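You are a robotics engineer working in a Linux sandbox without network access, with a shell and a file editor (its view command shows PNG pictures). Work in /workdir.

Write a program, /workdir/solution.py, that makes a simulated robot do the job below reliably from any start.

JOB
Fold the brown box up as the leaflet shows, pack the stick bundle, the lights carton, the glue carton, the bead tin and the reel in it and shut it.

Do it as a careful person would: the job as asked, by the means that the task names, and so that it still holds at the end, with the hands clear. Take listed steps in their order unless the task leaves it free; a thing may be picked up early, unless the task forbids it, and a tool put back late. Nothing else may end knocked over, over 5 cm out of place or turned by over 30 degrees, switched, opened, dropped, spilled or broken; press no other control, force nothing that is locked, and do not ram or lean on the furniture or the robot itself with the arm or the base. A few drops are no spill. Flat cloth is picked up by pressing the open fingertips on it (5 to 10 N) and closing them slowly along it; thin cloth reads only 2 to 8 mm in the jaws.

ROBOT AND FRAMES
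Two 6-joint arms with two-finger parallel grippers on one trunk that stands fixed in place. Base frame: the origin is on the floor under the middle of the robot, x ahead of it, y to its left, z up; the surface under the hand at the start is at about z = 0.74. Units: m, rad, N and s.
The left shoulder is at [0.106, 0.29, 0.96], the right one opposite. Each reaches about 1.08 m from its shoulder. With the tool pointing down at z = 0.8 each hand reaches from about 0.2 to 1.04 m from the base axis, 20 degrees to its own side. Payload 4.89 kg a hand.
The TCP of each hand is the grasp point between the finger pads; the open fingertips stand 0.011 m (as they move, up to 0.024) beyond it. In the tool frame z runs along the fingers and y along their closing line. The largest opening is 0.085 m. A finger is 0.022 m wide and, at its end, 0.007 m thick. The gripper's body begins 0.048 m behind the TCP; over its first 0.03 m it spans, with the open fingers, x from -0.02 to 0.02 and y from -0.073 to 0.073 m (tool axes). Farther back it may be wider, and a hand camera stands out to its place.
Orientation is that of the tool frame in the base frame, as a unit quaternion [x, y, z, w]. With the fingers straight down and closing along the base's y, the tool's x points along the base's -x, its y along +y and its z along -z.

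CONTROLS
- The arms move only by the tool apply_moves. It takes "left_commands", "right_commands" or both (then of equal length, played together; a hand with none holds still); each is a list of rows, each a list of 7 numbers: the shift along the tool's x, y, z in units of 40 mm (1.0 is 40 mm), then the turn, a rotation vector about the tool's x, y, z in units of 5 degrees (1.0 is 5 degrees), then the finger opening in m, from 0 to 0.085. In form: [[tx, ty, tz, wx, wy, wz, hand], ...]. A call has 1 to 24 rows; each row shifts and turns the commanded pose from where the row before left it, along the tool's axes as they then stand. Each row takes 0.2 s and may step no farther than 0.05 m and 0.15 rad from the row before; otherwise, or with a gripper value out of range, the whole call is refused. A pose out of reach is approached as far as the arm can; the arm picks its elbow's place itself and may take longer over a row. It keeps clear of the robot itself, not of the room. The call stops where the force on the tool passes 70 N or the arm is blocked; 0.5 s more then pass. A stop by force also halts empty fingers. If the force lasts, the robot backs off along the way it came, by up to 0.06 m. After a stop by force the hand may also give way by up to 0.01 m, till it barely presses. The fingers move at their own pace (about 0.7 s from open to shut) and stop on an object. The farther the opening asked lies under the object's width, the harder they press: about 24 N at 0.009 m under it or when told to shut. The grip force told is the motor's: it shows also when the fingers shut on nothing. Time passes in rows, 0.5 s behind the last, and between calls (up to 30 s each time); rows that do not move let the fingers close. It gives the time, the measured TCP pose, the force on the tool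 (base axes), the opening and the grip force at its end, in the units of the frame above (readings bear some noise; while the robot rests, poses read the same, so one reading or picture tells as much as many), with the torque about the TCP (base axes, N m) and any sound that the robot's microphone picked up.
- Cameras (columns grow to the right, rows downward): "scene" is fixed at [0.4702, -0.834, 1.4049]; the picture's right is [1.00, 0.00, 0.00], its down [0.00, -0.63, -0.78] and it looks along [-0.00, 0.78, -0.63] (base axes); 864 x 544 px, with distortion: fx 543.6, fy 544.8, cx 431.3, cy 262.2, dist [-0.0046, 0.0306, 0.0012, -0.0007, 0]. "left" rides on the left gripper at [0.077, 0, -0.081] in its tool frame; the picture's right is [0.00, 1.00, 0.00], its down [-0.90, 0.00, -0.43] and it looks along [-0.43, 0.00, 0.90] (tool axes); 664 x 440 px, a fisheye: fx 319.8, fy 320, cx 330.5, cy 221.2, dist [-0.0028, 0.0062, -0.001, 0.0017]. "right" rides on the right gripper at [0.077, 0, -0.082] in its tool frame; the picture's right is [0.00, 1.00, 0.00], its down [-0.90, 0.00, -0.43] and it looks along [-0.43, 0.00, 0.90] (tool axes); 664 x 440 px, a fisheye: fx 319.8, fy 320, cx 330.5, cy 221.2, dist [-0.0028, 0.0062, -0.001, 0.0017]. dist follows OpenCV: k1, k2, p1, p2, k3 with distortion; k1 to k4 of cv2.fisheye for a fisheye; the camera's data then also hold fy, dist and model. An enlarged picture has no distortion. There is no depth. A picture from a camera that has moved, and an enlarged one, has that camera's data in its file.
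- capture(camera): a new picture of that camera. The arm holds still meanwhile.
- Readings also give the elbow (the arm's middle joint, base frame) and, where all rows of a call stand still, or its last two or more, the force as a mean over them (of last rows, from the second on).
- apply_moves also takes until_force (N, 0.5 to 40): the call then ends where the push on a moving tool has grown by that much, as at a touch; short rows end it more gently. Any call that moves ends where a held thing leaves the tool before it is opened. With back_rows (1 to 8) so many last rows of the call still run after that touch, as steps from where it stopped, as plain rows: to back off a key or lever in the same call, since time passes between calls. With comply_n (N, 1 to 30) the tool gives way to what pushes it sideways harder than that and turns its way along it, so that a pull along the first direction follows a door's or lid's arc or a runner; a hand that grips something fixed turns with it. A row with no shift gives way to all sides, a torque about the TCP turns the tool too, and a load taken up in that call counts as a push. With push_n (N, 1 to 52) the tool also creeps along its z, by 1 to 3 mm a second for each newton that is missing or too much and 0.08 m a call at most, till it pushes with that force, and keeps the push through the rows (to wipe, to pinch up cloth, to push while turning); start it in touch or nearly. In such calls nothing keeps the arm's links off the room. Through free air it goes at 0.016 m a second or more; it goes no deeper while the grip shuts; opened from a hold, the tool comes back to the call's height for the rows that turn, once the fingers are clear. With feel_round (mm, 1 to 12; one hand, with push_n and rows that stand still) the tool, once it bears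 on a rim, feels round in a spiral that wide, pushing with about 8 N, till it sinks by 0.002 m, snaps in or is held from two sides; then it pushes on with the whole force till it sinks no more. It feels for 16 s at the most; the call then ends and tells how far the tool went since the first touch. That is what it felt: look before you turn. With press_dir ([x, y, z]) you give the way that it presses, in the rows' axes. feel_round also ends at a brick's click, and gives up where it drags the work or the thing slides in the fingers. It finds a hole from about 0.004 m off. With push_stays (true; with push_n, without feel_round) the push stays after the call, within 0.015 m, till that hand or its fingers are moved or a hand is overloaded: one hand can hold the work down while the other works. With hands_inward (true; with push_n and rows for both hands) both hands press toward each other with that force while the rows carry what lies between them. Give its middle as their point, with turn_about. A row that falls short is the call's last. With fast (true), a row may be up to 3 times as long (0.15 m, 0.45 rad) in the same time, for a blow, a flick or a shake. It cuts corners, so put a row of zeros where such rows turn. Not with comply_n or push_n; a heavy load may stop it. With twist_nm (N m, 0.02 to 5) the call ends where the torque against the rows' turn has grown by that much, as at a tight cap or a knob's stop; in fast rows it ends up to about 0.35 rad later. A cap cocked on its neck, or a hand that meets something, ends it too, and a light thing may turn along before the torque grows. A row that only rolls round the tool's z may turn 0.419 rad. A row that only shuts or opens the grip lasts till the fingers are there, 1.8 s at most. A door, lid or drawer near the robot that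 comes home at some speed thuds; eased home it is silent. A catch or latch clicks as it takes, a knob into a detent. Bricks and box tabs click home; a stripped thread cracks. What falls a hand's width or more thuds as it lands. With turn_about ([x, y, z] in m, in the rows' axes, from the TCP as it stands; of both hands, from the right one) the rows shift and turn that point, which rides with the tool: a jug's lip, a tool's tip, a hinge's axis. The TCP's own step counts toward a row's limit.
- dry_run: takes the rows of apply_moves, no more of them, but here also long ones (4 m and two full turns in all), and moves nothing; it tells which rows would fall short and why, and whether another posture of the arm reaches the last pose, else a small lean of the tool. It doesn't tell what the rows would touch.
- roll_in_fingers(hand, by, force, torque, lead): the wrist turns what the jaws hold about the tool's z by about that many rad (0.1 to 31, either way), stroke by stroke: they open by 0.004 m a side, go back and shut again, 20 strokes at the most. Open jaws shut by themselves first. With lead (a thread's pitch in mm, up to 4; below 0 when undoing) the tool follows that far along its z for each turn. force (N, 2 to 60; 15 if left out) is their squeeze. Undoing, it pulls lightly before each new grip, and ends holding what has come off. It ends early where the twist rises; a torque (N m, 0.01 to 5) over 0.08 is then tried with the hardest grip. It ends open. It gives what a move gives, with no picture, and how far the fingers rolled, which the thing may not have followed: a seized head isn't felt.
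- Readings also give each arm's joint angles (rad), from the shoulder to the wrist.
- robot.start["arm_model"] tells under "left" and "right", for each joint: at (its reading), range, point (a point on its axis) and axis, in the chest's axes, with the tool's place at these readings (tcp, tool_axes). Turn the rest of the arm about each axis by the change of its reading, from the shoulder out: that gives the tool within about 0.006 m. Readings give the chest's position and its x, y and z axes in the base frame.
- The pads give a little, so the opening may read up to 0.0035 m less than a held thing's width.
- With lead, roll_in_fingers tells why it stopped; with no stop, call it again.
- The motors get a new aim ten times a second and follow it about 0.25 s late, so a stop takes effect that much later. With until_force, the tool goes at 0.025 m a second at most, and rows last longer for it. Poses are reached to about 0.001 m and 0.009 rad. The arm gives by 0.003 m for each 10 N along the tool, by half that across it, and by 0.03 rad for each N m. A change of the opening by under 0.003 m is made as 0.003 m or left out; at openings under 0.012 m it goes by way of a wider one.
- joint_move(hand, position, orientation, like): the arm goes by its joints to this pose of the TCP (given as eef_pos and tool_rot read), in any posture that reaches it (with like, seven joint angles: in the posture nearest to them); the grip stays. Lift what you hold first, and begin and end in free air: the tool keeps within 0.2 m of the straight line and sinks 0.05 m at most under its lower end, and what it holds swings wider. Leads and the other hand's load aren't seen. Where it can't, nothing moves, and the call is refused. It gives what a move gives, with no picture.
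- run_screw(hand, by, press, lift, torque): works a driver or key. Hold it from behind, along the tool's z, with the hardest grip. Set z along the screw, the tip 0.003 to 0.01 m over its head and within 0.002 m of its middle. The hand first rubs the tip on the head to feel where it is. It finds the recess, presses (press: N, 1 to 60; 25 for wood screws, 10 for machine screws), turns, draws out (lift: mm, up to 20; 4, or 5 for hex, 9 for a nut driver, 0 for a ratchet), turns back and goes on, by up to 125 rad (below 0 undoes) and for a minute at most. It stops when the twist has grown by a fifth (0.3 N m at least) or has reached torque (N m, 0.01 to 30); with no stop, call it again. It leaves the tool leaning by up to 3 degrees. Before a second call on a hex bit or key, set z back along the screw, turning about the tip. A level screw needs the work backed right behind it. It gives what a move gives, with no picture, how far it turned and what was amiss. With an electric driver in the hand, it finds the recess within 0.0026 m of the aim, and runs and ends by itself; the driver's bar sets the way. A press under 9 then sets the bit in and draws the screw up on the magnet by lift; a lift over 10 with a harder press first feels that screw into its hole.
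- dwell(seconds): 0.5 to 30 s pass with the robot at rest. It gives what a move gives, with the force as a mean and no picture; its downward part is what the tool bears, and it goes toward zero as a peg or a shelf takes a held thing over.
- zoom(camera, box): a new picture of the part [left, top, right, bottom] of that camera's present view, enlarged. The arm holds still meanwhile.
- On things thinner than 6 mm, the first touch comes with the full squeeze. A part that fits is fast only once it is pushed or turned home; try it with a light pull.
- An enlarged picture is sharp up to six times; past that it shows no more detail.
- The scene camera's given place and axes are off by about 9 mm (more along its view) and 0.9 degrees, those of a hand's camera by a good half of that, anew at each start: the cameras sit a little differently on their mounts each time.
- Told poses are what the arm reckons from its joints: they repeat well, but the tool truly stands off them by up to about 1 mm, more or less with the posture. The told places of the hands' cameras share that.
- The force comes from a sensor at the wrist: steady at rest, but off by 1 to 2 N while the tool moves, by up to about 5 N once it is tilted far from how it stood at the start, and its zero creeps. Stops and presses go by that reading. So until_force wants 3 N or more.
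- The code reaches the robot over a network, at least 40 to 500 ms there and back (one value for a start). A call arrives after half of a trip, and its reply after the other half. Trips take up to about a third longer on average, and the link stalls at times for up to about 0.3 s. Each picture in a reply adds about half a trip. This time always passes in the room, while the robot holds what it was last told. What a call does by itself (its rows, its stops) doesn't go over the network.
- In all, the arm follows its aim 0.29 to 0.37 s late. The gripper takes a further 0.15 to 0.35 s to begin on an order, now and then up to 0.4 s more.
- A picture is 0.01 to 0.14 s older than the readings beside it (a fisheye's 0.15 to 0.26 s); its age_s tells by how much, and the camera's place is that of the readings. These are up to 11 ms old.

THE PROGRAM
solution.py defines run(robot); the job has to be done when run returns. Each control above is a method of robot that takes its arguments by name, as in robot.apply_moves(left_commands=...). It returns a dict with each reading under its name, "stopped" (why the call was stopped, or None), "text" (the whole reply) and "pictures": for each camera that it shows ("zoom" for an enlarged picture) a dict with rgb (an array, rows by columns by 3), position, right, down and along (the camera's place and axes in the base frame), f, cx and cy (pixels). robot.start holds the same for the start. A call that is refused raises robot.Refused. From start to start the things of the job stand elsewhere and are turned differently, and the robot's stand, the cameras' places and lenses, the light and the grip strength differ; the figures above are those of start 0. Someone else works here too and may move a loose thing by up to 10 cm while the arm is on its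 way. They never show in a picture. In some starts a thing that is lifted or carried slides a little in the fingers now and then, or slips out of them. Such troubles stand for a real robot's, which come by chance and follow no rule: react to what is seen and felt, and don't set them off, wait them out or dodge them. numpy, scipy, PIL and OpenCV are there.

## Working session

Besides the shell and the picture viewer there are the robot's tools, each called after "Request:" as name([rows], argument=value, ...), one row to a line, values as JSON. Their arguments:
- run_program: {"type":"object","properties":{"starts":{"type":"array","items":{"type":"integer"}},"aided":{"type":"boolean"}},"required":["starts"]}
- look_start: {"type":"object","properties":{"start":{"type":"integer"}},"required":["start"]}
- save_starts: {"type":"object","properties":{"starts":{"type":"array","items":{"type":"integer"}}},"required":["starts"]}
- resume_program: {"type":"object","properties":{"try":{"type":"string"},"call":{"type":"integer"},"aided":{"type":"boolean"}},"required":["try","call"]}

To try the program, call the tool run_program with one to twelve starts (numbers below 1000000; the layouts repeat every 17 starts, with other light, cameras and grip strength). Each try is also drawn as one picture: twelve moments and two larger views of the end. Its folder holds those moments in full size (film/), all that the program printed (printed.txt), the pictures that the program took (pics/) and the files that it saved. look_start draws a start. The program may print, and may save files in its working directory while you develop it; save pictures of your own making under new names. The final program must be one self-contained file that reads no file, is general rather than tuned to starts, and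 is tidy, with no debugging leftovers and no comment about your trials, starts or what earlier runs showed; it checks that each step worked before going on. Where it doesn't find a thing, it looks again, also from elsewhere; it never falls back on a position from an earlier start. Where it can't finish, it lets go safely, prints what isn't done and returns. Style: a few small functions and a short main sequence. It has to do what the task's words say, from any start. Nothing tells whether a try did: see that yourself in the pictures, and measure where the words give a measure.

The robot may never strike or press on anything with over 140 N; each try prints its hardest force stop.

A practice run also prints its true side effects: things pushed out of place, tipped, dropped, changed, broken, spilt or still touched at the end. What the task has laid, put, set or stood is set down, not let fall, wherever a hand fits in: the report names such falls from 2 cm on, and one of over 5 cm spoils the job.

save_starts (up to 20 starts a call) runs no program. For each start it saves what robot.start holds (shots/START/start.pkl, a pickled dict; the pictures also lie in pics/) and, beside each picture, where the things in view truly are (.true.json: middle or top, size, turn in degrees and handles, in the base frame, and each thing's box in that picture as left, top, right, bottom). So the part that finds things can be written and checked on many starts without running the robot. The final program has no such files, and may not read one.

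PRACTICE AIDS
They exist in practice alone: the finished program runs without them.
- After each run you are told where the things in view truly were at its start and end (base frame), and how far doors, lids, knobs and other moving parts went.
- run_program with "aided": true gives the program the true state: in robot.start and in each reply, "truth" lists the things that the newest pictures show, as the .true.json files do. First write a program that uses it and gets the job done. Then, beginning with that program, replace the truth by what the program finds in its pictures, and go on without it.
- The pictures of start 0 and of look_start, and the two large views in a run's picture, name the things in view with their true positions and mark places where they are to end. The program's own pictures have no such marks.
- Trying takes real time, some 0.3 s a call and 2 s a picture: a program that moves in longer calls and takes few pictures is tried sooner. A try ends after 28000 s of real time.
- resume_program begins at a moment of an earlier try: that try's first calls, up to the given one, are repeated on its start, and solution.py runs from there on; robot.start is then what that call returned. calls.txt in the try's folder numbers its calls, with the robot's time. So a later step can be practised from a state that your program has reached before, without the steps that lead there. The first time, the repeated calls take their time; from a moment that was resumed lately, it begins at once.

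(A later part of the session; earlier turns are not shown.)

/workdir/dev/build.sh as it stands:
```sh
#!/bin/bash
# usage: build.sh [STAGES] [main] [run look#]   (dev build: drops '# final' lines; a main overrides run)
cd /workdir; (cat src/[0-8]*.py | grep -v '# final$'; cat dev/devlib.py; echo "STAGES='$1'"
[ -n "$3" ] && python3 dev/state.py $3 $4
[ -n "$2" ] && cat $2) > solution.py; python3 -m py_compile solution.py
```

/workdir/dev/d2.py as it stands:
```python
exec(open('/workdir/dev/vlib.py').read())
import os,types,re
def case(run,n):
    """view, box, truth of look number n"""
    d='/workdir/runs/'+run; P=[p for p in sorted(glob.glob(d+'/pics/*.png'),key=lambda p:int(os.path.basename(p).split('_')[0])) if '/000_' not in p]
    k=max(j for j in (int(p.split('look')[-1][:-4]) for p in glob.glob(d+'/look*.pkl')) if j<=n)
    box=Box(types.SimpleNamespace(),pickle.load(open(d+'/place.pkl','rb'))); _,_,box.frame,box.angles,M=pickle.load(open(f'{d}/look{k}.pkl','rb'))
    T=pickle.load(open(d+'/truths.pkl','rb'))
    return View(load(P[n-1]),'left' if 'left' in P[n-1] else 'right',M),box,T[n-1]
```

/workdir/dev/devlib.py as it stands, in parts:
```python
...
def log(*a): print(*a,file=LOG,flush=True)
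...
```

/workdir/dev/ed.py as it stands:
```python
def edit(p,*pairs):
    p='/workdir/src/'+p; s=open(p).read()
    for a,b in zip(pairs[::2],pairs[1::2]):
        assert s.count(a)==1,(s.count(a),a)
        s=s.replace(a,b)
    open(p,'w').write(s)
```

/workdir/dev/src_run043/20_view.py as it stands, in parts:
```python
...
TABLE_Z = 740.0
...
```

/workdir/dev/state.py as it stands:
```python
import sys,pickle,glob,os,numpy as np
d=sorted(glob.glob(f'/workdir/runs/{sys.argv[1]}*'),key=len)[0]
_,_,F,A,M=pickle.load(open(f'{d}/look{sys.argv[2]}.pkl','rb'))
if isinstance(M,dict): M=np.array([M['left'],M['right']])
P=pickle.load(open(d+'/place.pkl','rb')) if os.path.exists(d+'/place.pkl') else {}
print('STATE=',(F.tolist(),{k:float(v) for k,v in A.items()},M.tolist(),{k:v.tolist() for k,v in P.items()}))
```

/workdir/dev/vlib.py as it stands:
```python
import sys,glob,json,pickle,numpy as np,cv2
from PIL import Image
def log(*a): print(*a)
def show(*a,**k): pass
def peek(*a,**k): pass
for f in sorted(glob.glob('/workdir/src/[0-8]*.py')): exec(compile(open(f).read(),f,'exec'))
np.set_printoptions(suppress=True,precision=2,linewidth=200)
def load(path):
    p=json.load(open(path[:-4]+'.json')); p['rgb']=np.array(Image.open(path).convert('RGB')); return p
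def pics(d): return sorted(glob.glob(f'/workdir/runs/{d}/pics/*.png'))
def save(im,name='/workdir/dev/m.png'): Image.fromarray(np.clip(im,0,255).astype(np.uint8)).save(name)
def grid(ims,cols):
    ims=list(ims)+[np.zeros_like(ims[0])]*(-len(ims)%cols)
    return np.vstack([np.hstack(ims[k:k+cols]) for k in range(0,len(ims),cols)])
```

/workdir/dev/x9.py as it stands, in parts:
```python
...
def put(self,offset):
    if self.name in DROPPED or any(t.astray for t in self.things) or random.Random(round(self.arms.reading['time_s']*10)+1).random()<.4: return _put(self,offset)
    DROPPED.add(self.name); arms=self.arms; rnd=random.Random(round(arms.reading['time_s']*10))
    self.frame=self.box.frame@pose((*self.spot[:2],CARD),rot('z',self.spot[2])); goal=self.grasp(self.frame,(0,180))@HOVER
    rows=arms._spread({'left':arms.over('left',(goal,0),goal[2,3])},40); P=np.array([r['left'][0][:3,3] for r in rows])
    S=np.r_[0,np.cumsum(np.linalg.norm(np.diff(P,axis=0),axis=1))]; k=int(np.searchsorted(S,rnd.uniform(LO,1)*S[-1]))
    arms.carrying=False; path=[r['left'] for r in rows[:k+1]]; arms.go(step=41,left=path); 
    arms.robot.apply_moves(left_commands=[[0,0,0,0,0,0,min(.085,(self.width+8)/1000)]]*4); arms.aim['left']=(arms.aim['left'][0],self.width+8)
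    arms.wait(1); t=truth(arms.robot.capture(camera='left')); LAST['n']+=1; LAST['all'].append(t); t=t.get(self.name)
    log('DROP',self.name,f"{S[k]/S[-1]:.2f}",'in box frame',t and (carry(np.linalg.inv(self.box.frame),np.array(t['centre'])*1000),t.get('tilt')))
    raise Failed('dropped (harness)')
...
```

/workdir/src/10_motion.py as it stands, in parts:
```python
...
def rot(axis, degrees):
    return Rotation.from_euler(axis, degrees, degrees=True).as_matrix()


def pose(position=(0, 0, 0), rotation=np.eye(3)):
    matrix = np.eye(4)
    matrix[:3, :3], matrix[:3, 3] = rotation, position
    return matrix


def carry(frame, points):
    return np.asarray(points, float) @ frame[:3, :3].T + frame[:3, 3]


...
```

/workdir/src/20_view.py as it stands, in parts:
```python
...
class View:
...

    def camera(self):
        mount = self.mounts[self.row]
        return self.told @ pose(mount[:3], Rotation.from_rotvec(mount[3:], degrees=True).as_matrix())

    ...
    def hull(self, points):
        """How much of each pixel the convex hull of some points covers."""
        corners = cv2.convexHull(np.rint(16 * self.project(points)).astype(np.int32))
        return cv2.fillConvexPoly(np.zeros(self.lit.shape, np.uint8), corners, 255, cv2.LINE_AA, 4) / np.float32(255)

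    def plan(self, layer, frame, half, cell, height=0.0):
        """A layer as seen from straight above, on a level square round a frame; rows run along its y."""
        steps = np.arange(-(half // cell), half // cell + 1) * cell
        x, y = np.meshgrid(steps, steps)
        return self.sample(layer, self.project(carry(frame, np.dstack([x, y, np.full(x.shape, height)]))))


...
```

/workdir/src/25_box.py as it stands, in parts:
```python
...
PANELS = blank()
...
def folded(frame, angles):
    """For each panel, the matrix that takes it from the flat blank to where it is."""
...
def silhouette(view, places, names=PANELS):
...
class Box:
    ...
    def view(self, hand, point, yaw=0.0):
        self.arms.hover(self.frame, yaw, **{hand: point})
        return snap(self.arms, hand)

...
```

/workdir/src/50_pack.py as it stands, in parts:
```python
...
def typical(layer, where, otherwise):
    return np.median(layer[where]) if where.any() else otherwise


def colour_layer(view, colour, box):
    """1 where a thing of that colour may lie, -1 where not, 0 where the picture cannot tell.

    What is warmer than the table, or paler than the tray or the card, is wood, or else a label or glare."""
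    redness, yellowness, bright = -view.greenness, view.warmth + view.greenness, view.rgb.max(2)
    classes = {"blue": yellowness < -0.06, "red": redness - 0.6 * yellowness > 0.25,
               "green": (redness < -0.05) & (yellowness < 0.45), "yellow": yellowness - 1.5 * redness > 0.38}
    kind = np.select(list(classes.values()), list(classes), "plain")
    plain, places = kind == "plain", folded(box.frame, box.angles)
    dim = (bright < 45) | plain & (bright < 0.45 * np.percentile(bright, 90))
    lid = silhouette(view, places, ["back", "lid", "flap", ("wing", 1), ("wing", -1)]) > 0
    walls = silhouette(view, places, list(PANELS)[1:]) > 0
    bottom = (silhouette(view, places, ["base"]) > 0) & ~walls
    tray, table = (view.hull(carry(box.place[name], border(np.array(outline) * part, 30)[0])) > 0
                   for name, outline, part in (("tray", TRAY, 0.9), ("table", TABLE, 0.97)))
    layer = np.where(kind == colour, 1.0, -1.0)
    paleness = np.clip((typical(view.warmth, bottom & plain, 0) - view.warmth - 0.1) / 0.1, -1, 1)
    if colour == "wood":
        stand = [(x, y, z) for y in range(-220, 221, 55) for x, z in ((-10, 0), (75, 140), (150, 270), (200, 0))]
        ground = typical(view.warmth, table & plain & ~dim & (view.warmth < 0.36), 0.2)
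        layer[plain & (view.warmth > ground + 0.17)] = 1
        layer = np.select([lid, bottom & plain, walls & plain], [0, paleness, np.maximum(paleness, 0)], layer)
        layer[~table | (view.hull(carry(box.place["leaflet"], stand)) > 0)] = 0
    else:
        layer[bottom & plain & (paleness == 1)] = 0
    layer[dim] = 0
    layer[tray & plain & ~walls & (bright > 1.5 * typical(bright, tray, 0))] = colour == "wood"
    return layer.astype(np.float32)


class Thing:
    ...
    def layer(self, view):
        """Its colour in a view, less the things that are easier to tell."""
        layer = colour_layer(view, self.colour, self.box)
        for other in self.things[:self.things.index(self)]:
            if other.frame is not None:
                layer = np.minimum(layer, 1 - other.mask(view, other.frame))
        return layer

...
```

```bash
cd /workdir; for d in runs/069_*; do echo "# $d"; grep -E 'DROP|FAILED|STOP.*force|END' $d/log.txt | grep -v harness | grep -v 'as much as' | sed 's/in box frame (array//; s/FAILED the//' | cut -c1-90 | uniq -c | sed 's/^ *1 //' ; done; for s in 212 216; do sed -n '/DROP lights/,$p' runs/069_start$s/log.txt | cut -c1-110 | sed -n '5,10p'; done; sed -n '/DROP/,$p' runs/069_start217/log.txt | grep 'not seen' | cut -c1-40 | head -6; sed -n '/DROP stick/,$p' runs/069_start213/log.txt | cut -c1-110 | sed -n '5,10p'
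```

```text
# runs/069_start212
DROP lights carton 1.00 ([-45.9,   9.4,  13. ]), 0)
      4  lights carton was no longer where it had been seen
END packing the lights carton, and all that follows (the lights carton was no longer where
# runs/069_start213
DROP stick bundle 1.00 ([ -1.9, -60.1,  13. ]), 0)
# runs/069_start214
DROP glue carton 1.00 ([20.2, 16. , 12. ]), 0)
DROP bead tin 0.80 ([ 1. , 51.6, 12. ]), 0)
# runs/069_start215
DROP lights carton 0.71 ([-42.6, 143.2,  10. ]), 180)
DROP glue carton 0.83 ([29. , 52.7, 12. ]), 0)
# runs/069_start216
DROP stick bundle 0.71 ([ 31.9, 106.8,  10. ]), 0)
DROP lights carton 1.00 ([-45.2,   9.8,  13. ]), 0)
      4  lights carton was no longer where it had been seen
END packing the lights carton, and all that follows (the lights carton was no longer where
# runs/069_start217
DROP stick bundle 1.00 ([  1.1, -60.7,  13. ]), 0)
      4  stick bundle was not to be seen
END packing the stick bundle, and all that follows (the stick bundle was not to be seen)
  not seen #60 lights carton 0.19 (array([453., -87., 753.]), 0)
  see#62 lights carton 0.72 453,-87,-8 err -0.4,0.1,-0.0 yaw -0 tilt 0
  see#63 lights carton 0.79 455,-87,-8 err 2.3,0.1,-0.0 yaw 0 tilt 0
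  other#63 glue carton 0.64 526,-270,-41 err 385.9,-324.1,-0.5 yaw 36 tilt 0
  at#64 lights carton 0.46 472,-89,-6 err 19.6,-0.4,-0.0 yaw 2 tilt 0
FAILED the lights carton was no longer where it had been seen
  not seen #71 lights carton 0.25 (array([ 447., -250.,  753.]), 0)
  see#73 lights carton 0.81 446,-249,19 err -0.5,0.7,-0.0 yaw 1 tilt 0
  see#74 lights carton 0.87 449,-249,17 err 2.1,0.8,-0.0 yaw -1 tilt 0
  at#75 lights carton 0.44 469,-242,14 err 23.8,2.5,-0.0 yaw -4 tilt 0
FAILED the lights carton was no longer where it had been seen
== packing the lights carton 1425.8 call 557
  not seen #55 stick bundle 0.43 (array(
  not seen #57 stick bundle 0.45 (array(
  not seen #59 stick bundle 0.52 (array(
  not seen #61 stick bundle 0.47 (array(
  not seen #63 stick bundle 0.43 (array(
  not seen #65 stick bundle 0.46 (array(
  not seen #50 stick bundle 0.40 (array([ 552., -296.,  753.]), 0)
  not seen #52 stick bundle 0.48 (array([ 552., -296.,  753.]), 0)
  not seen #54 stick bundle 0.50 (array([ 552., -296.,  753.]), 0)
  not seen #56 stick bundle 0.51 (array([ 552., -296.,  753.]), 0)
  not seen #58 stick bundle 0.29 (array([ 552., -296.,  753.]), 0)
  not seen #60 stick bundle 0.43 (array([ 552., -296.,  753.]), 0)
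```

```bash
cd /workdir; cat > dev/t22.py <<'E'
exec(open('/workdir/dev/d2.py').read())
ims=[]
for a in sys.argv[1:]:
    run,n=a.split(':'); V,box,T=case(run,int(n)); t=T.get('stick bundle')
    if not t: print(run,n,'none'); continue
    F=pose(np.array(t['centre'])*1000+(0,0,10),rot('z',t['yaw'])); L=colour_layer(V,'wood',box)
    rgb=np.dstack([V.plan(V.rgb[...,c],F,100,1) for c in range(3)]); l=V.plan(L,F,100,1); w=V.plan(V.warmth,F,100,1)
    ims.append(np.vstack([rgb,np.dstack([127+127*l]*3),np.dstack([w*300]*3)])[[i for i in range(603) if 40<=i%201<160]])
save(grid(ims,7))
E
python3 dev/t22.py 069_start217:{56,57,58,59} 069_start213:{51,52,53,54} 062_start209:{49,67} 062_start204:51 062_start210:65 068_start206:{53,92}; grep -n 'def save' dev/vlib.py
```

```text
11:def save(im,name='/workdir/dev/m.png'): Image.fromarray(np.clip(im,0,255).astype(np.uint8)).save(name)
```

View /workdir/dev/m.png

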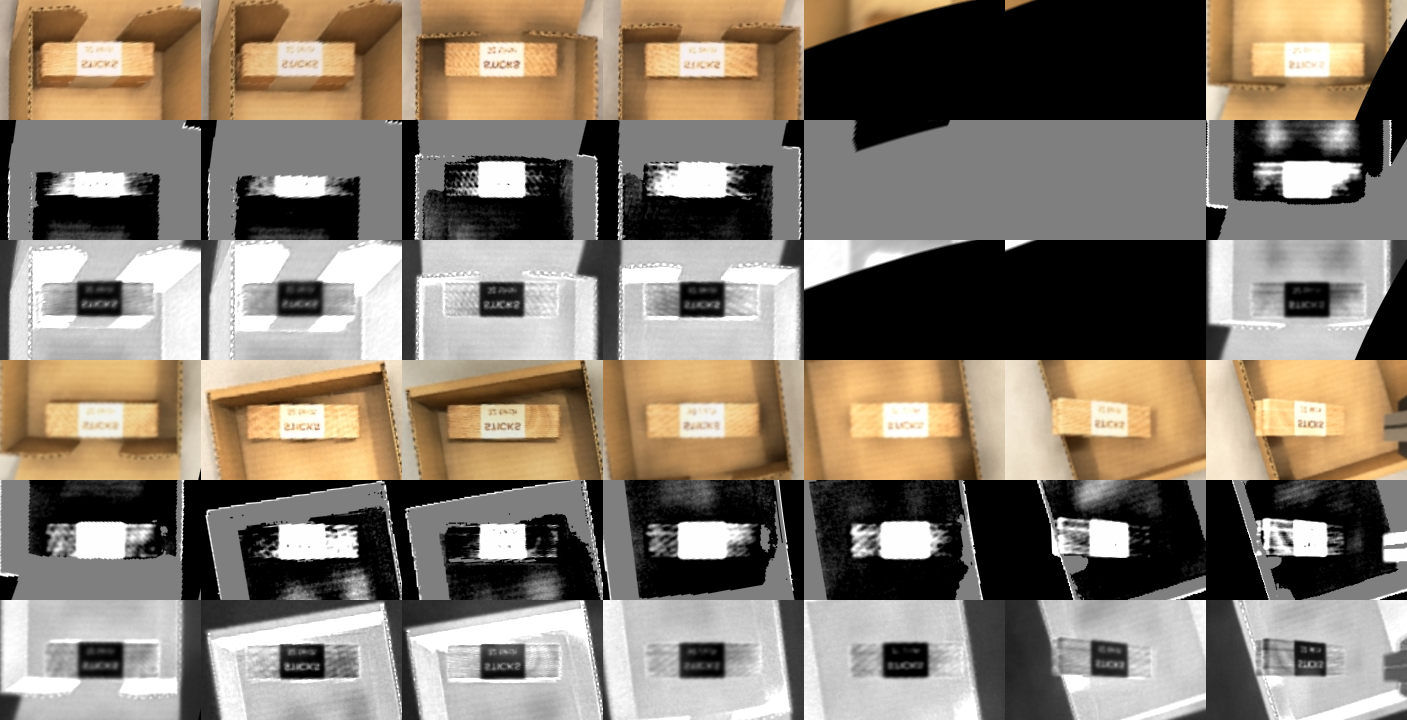

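```bash
cd /workdir; cat > /tmp/m.py <<'E'
exec(open('/workdir/dev/d2.py').read())
for a in sys.argv[1:]:
    run,n=a.split(':'); V,box,T=case(run,int(n)); t=T.get('stick bundle')
    F=pose(np.array(t['centre'])*1000,rot('z',t['yaw'])@rot('y',0))
    places=folded(box.frame,box.angles); walls=silhouette(V,places,list(PANELS)[1:])>0; bottom=(silhouette(V,places,['base'])>0)&~walls
    body=V.hull(carry(F,[(x,y,z) for x in(-60,60) for y in(-20,20) for z in(-10,10)]))>0
    ends=sum(V.hull(carry(F,[(s*x,y,10) for x in(26,52) for y in(-13,13)])) for s in(-1,1))>.5
    s=a[4:]
    for name,L in (('G',np.log(V.rgb[...,1]+5)),('B',np.log(V.rgb[...,2]+5))):
        m=np.median(L[bottom]); s+=f" | {name} ends {np.percentile(L[ends]-m,[15,50]).round(2)} card {np.percentile(L[bottom&~body]-m,[90,99]).round(2)} walls {np.percentile(L[walls&~body&(V.warmth>.4)]-m,[75,95]).round(2)}"
    print(s)
E
sed -i '1a np.set_printoptions(precision=2)' /tmp/m.py; python3 /tmp/m.py 069_start217:{56,58,59} 069_start213:{53,54} 062_start209:{49,67} 062_start204:51 062_start210:65 068_start206:{53,92}
```

```text
start217:56 | G ends [0.01 0.09] card [0.08 0.1 ] walls [-0.03  0.05] | B ends [0.02 0.14] card [0.12 0.15] walls [-0.03  0.07]
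start217:58 | G ends [0.1 0.2] card [0.19 0.26] walls [0.15 0.28] | B ends [0.09 0.23] card [0.21 0.3 ] walls [0.18 0.33]
start217:59 | G ends [0.08 0.21] card [0.13 0.15] walls [0.15 0.22] | B ends [0.09 0.28] card [0.12 0.16] walls [0.17 0.26]
start213:53 | G ends [0.03 0.1 ] card [0.12 0.15] walls [0.03 0.14] | B ends [0.04 0.15] card [0.16 0.22] walls [0.04 0.21]
start213:54 | G ends [0.09 0.14] card [0.09 0.11] walls [0.12 0.17] | B ends [0.13 0.2 ] card [0.1  0.14] walls [0.17 0.25]
start209:49 | G ends [-0.04  0.1 ] card [0.11 0.15] walls [0.02 0.1 ] | B ends [-0.04  0.16] card [0.16 0.22] walls [0.02 0.13]
start209:67 | G ends [-0.05  0.04] card [0.14 0.19] walls [0.01 0.13] | B ends [-0.09  0.03] card [0.18 0.23] walls [0.03 0.15]
start204:51 | G ends [0.21 0.26] card [0.19 0.24] walls [0.02 0.14] | B ends [0.21 0.3 ] card [0.18 0.26] walls [0.   0.11]
start210:65 | G ends [0.1  0.21] card [0.09 0.14] walls [0.06 0.18] | B ends [0.09 0.23] card [0.09 0.16] walls [0.05 0.2 ]
start206:53 | G ends [0.01 0.14] card [0.16 0.21] walls [0.13 0.19] | B ends [-0.01  0.19] card [0.2  0.28] walls [0.17 0.25]
start206:92 | G ends [0.02 0.09] card [0.08 0.11] walls [0.09 0.14] | B ends [0.02 0.13] card [0.09 0.14] walls [0.12 0.2 ]
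```

```bash
cd /workdir; cat > /tmp/m2.py <<'E'
exec(open('/workdir/dev/d2.py').read())
ims=[]
for a in sys.argv[1:]:
    run,n=a.split(':'); V,box,T=case(run,int(n)); t=T.get('stick bundle')
    F=pose(np.array(t['centre'])*1000+(0,0,10),rot('z',t['yaw']))
    places=folded(box.frame,box.angles); walls=silhouette(V,places,list(PANELS)[1:])>0; bottom=(silhouette(V,places,['base'])>0)&~walls
    B=cv2.GaussianBlur(np.log(V.rgb[...,2]+5),None,1.2); row=[]
    k=int(320*55/(V.told[2,3]-760))|1
    top=cv2.morphologyEx(B,cv2.MORPH_TOPHAT,cv2.getStructuringElement(cv2.MORPH_ELLIPSE,(k,k)))
    med=B-cv2.medianBlur((B*40).astype(np.uint8),2*k+1)/40
    for L in (np.clip((top-.14)/.06,-1,1),np.clip((med-.09)/.06,-1,1)):
        row.append(np.dstack([127+127*V.plan(L,F,100,1)]*3))
    ims.append(np.vstack(row)[[i for i in range(402) if 40<=i%201<160]])
save(grid(ims,6))
E
python3 /tmp/m2.py 069_start217:{56,57,58,59} 069_start213:{53,54} 062_start209:{49,67} 062_start204:51 062_start210:65 068_start206:{53,92}
```

```text
(no output)
```

View /workdir/dev/m.png

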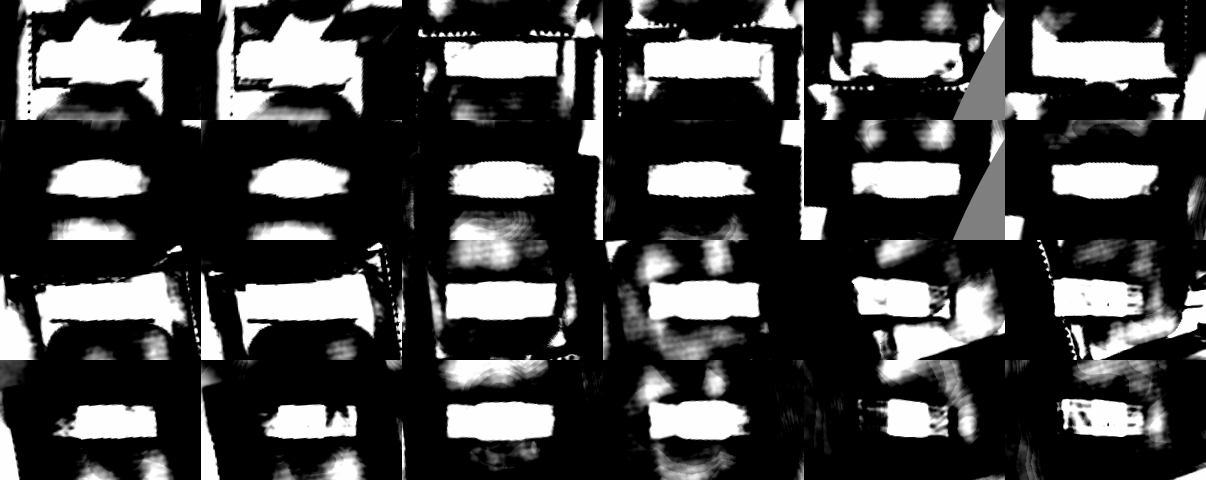

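```bash
cd /workdir; python3 - <<'E'
exec(open('/workdir/dev/ed.py').read())
edit('50_pack.py','''    paleness = np.clip((typical(view.warmth, bottom & plain, 0) - view.warmth - 0.1) / 0.1, -1, 1)
''','''    paleness = view.paleness()
''','''["back", "lid", "flap", ("wing", 1), ("wing", -1)]''','''["lid", "flap", ("wing", 1), ("wing", -1)]''',
'''        layer[bottom & plain & (paleness == 1)] = 0
''','''        layer[plain & (walls | bottom & (paleness == 1))] = 0
''')
edit('20_view.py','''    def camera(self):''','''    def paleness(self):
        """How much paler each pixel is than what lies within a hand's width round it, from -1 to 1."""
        blue = cv2.GaussianBlur(np.log(self.rgb[..., 2] + 5), None, 1.2)
        width = min(int(110 * self.lens["f"] / (self.told[2, 3] - TABLE_Z)) | 1, 255)
        return np.clip((blue - cv2.medianBlur(np.uint8(40 * blue + 0.5), width) / 40 - 0.06) / 0.06, -1, 1)

    def camera(self):''')
E
sed -i "s/r'\\\\s+(?:see|not seen )#/r'\\\\s+(?:see|not seen )#/" dev/t23.py; time python3 dev/t23.py 062 056 068 069 | cut -c1-700
```

```text
stick bundle high 36 / 81 [0.38 0.43 0.6 ] | out 87 [(0.49, 'start217', 94), (0.5, 'start209', 51), (0.54, 'start207', 52)]
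    206#56:0.45z9 206#61:0.44z9 206#66:0.46z9 206#71:0.42z9 209#70:0.49z3 211#82:0.5z26 211#87:0.51z26 211#92:0.49z26 211#97:0.52z26 119#50:0.53z9 119#56:0.5z9 119#60:0.46z9 119#65:0.55z9 119#71:0.51z9 119#79:0.55z9 119#85:0.51z9 119#89:0.5z9 205#57:0.54z26 205#61:0.53z26 205#73:0.54z26 205#82:0.52z26 205#86:0.55z26 205#100:0.52z26 206#53:0.43z30 206#57:0.44z30 206#67:0.38z30 206#76:0.44z30 206#80:0.43z30 206#90:0.38z30 206#99:0.45z30 206#103:0.45z30 206#113:0.4z30 206#122:0.43z30 206#126:0.43z30 206#136:0.41z30 212#45:0.47z4 213#70:0.78(-14,-2,0)z3 217#59:0.68(-9,-3,4)z3 217#77:0.65(14,-3,-5)z3 217#86:0.71(-8,-3,3)z3 217#104:0.6(15,-3,-5)z3 217#113:0.67(-9,-4,4)z3 217#133:0.61(16,-3,-5)z3 2
stick bundle near 49 / 67 [0.4  0.52 0.74] | out 71 [(0.49, 'start217', 123), (0.5, 'start204', 64), (0.52, 'start206', 67)]
    205#59:0.53z26 205#75:0.5z26 205#84:0.49z26 205#101:0.45z26 206#55:0.4z30 206#69:0.63(19,-4,5)z30 206#78:0.42z30 206#92:0.68(18,-4,6)z30 206#101:0.4z30 206#115:0.64(19,-4,5)z30 206#124:0.41z30 206#138:0.66(19,-3,6)z30 213#56:0.78(-11,-1,1)z3 217#65:0.63(6,0,1)z3 217#79:0.73(-7,-1,2)z3 217#88:0.65(6,-1,1)z3 217#106:0.7(-7,-1,2)z3 217#115:0.66(7,0,1)z3
lights carton high 35 / 35 [0.61 0.65 0.79] | out 15 [(0.24, 'start216', 92), (0.25, 'start208', 62), (0.25, 'start208', 73)]
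    
lights carton near 55 / 59 [0.46 0.59 0.68] | out 0 []
    113#60:0.51z4 115#55:0.46z4 117#53:0.51z4 215#61:0.5z4
glue carton high 21 / 21 [0.67 0.77 0.87] | out 2 [(0.22, 'start214', 61), (0.31, 'start209', 82)]
    
glue carton near 21 / 21 [0.79 0.81 0.95] | out 0 []
    
bead tin high 19 / 19 [0.63 0.65 0.77] | out 2 [(0.49, 'start214', 76), (0.5, 'start207', 91)]
    
bead tin near 20 / 21 [0.48 0.62 0.74] | out 1 [(0.5, 'start214', 78)]
    214#81:0.48z2
reel high 19 / 19 [0.63 0.67 0.97] | out 1 [(0.27, 'start207', 106)]
    
reel near 19 / 19 [0.9  0.91 0.96] | out 0 []
    
real	2m58.487s
user	5m11.035s
sys	0m26.116s
```

```bash
cd /workdir; sed -n '/packing the stick/,$p' runs/069_start212/log.txt | head -5 | cut -c1-120; cat > /tmp/m3.py <<'E'
exec(open('/workdir/dev/d2.py').read())
ims=[]
for a in sys.argv[1:]:
    run,n=a.split(':'); V,box,T=case(run,int(n)); L=colour_layer(V,'wood',box)
    ims.append(cv2.resize(np.vstack([V.rgb,np.dstack([127+127*L]*3)]),None,fx=.7,fy=.7))
save(grid(ims,3))
E
python3 /tmp/m3.py 069_start212:{44,45} 068_start207:52
```

```text
== packing the stick bundle 1010.6 call 398
  not seen #45 stick bundle 0.48 (array([314., 197., 754.]), 0)
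  see#47 stick bundle 0.87 313,197,-77 err 0.2,-0.7,-1.0 yaw -0 tilt 0
  see#48 stick bundle 0.93 314,197,-77 err 0.1,0.5,-1.0 yaw 0 tilt 0
  at#49 stick bundle 0.97 315,197,-77 err 0.3,0.5,-1.0 yaw -0 tilt 0
```

View /workdir/dev/m.png

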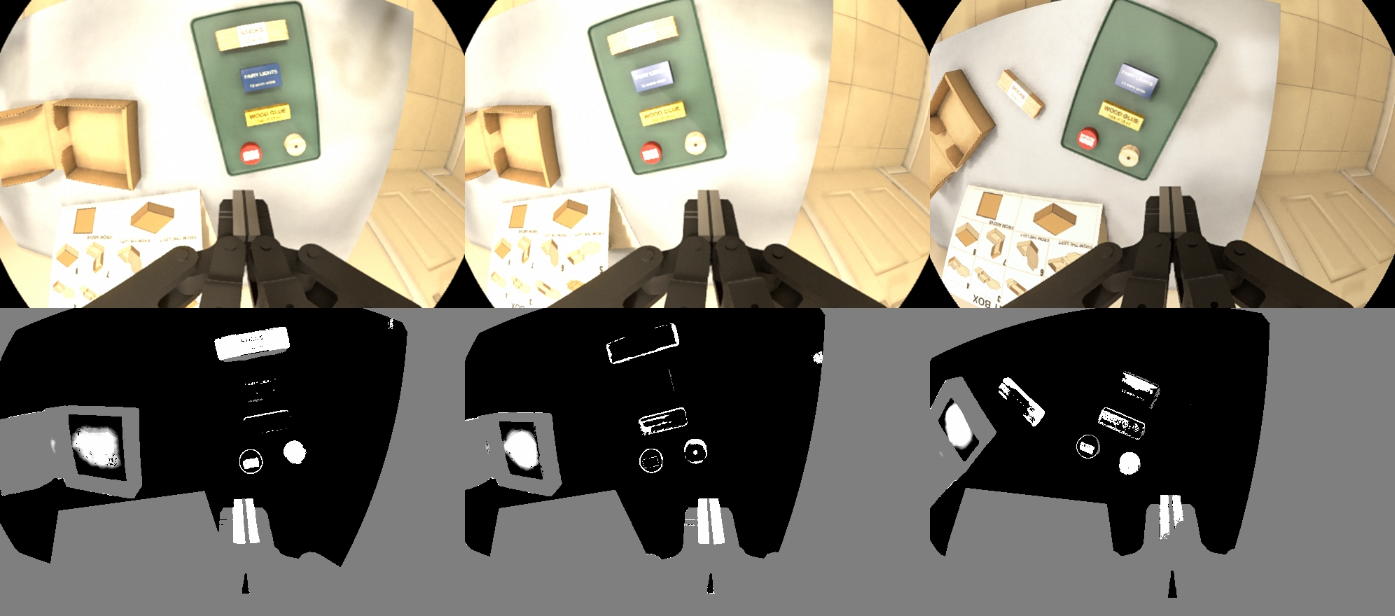

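```bash
cd /workdir; python3 - <<'E'
exec(open('/workdir/dev/ed.py').read())
edit('50_pack.py','''    paleness = view.paleness()
''','''    empty = (bottom & plain & ~dim & (view.warmth < typical(view.warmth, bottom & plain, 0) - 0.2)).sum() < 60
    paleness = -1 if empty else view.paleness()
''','''(bright > 1.5 * typical(bright, tray, 0))]''','''(bright > min(1.5 * typical(bright, tray, 0), 240))]''')
E
time python3 dev/t23.py 062 056 068 069 052 | cut -c1-420; python3 - <<'E'
import pickle
R=pickle.load(open('/workdir/dev/t23.pkl','rb'))
print([(r[0][4:],r[1],r[2][:5],r[3],r[5]) for r in R if r[4] and r[7] in(3,4) and r[5]<.62])
E
```

```text
stick bundle high 45 / 89 [0.38 0.44 0.65] | out 87 [(0.49, 'start217', 94), (0.5, 'start209', 51), (0.54, 'start207', 52)]
    206#56:0.45z9 206#61:0.44z9 206#66:0.46z9 206#71:0.42z9 209#70:0.49z3 211#82:0.5z26 211#87:0.5z26 211#92:0.48z26 211#97:0.51z26 119#50:0.53z9 119#56:0.5z9 119#60:0.46z9 119#65:0.55z9 119#71:0.51z9 119#79:0.55z9 119#85:0.51z9 119#89:0.5z9 205#57:0.54z26 205#61:0.53z26 205#73:0.49z26 205#82:0.52z26 205#86:0.52z26 205#100:0.49z26 206#53:0.43z30 206#57:0.44z30 206#67:0.38z30 206#76:0.44z30 206#80:0.43z30 206#90:0.38z
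stick bundle near 58 / 76 [0.4  0.57 0.78] | out 71 [(0.49, 'start217', 123), (0.5, 'start204', 64), (0.52, 'start206', 67)]
    205#59:0.53z26 205#75:0.51z26 205#84:0.49z26 205#101:0.42z26 206#55:0.4z30 206#69:0.63(19,-4,5)z30 206#78:0.42z30 206#92:0.68(18,-4,6)z30 206#101:0.4z30 206#115:0.64(19,-4,5)z30 206#124:0.41z30 206#138:0.66(19,-3,6)z30 213#56:0.78(-11,-1,1)z3 217#65:0.63(6,0,1)z3 217#79:0.73(-7,-1,2)z3 217#88:0.65(6,-1,1)z3 217#106:0.7(-7,-1,2)z3 217#115:0.66(7,0,1)z3
lights carton high 42 / 42 [0.61 0.66 0.79] | out 15 [(0.25, 'start212', 67), (0.25, 'start212', 81), (0.26, 'start212', 74)]
    
lights carton near 62 / 66 [0.46 0.59 0.69] | out 0 []
    113#60:0.51z4 115#55:0.46z4 117#53:0.51z4 215#61:0.5z4
glue carton high 28 / 28 [0.67 0.79 0.89] | out 2 [(0.22, 'start214', 61), (0.31, 'start209', 82)]
    
glue carton near 28 / 28 [0.56 0.8  0.91] | out 0 []
    
bead tin high 26 / 26 [0.63 0.71 0.77] | out 2 [(0.49, 'start214', 76), (0.5, 'start207', 91)]
    
bead tin near 27 / 28 [0.48 0.62 0.73] | out 1 [(0.5, 'start214', 78)]
    214#81:0.48z2
reel high 26 / 26 [0.65 0.86 0.95] | out 1 [(0.27, 'start207', 106)]
    
reel near 26 / 26 [0.9  0.91 0.96] | out 0 []
    
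[('start209', 70, 'stick', 'high', 0.49), ('start113', 60, 'light', 'near', 0.51), ('start115', 55, 'light', 'near', 0.46), ('start117', 53, 'light', 'near', 0.51), ('start119', 117, 'bead ', 'near', 0.61), ('start204', 68, 'light', 'high', 0.61), ('start208', 78, 'light', 'near', 0.61), ('start208', 88, 'light', 'near', 0.6), ('start212', 63, 'light', 'near', 0.59), ('start212', 70, 'light', 'near', 0.59), ('start212', 77, 'light', 'near', 0.6), ('start212', 84, 'light', 'near', 0.57), ('start213', 76, 'light', 'near', 0.59), ('start215', 61, 'light', 'near', 0.5), ('start217', 104, 'stick', 'high', 0.6), ('start217', 133, 'stick', 'high', 0.61), ('start6', 62, 'light', 'near', 0.56), ('start7', 72, 'bead ', 'near', 0.58), ('start8', 58, 'glue ', 'near', 0.56)]
real	3m17.314s
user	5m46.489s
sys	0m26.706s
```

```bash
cd /workdir; sed -i 's/rnd.uniform(LO,1)\*S\[-1\]/min(1,rnd.uniform(.2,1.5))*S[-1]/; s/random()<.4/random()<.15/' dev/x9.py; dev/build.sh "" dev/x9.py
```

```text
(no output)
```

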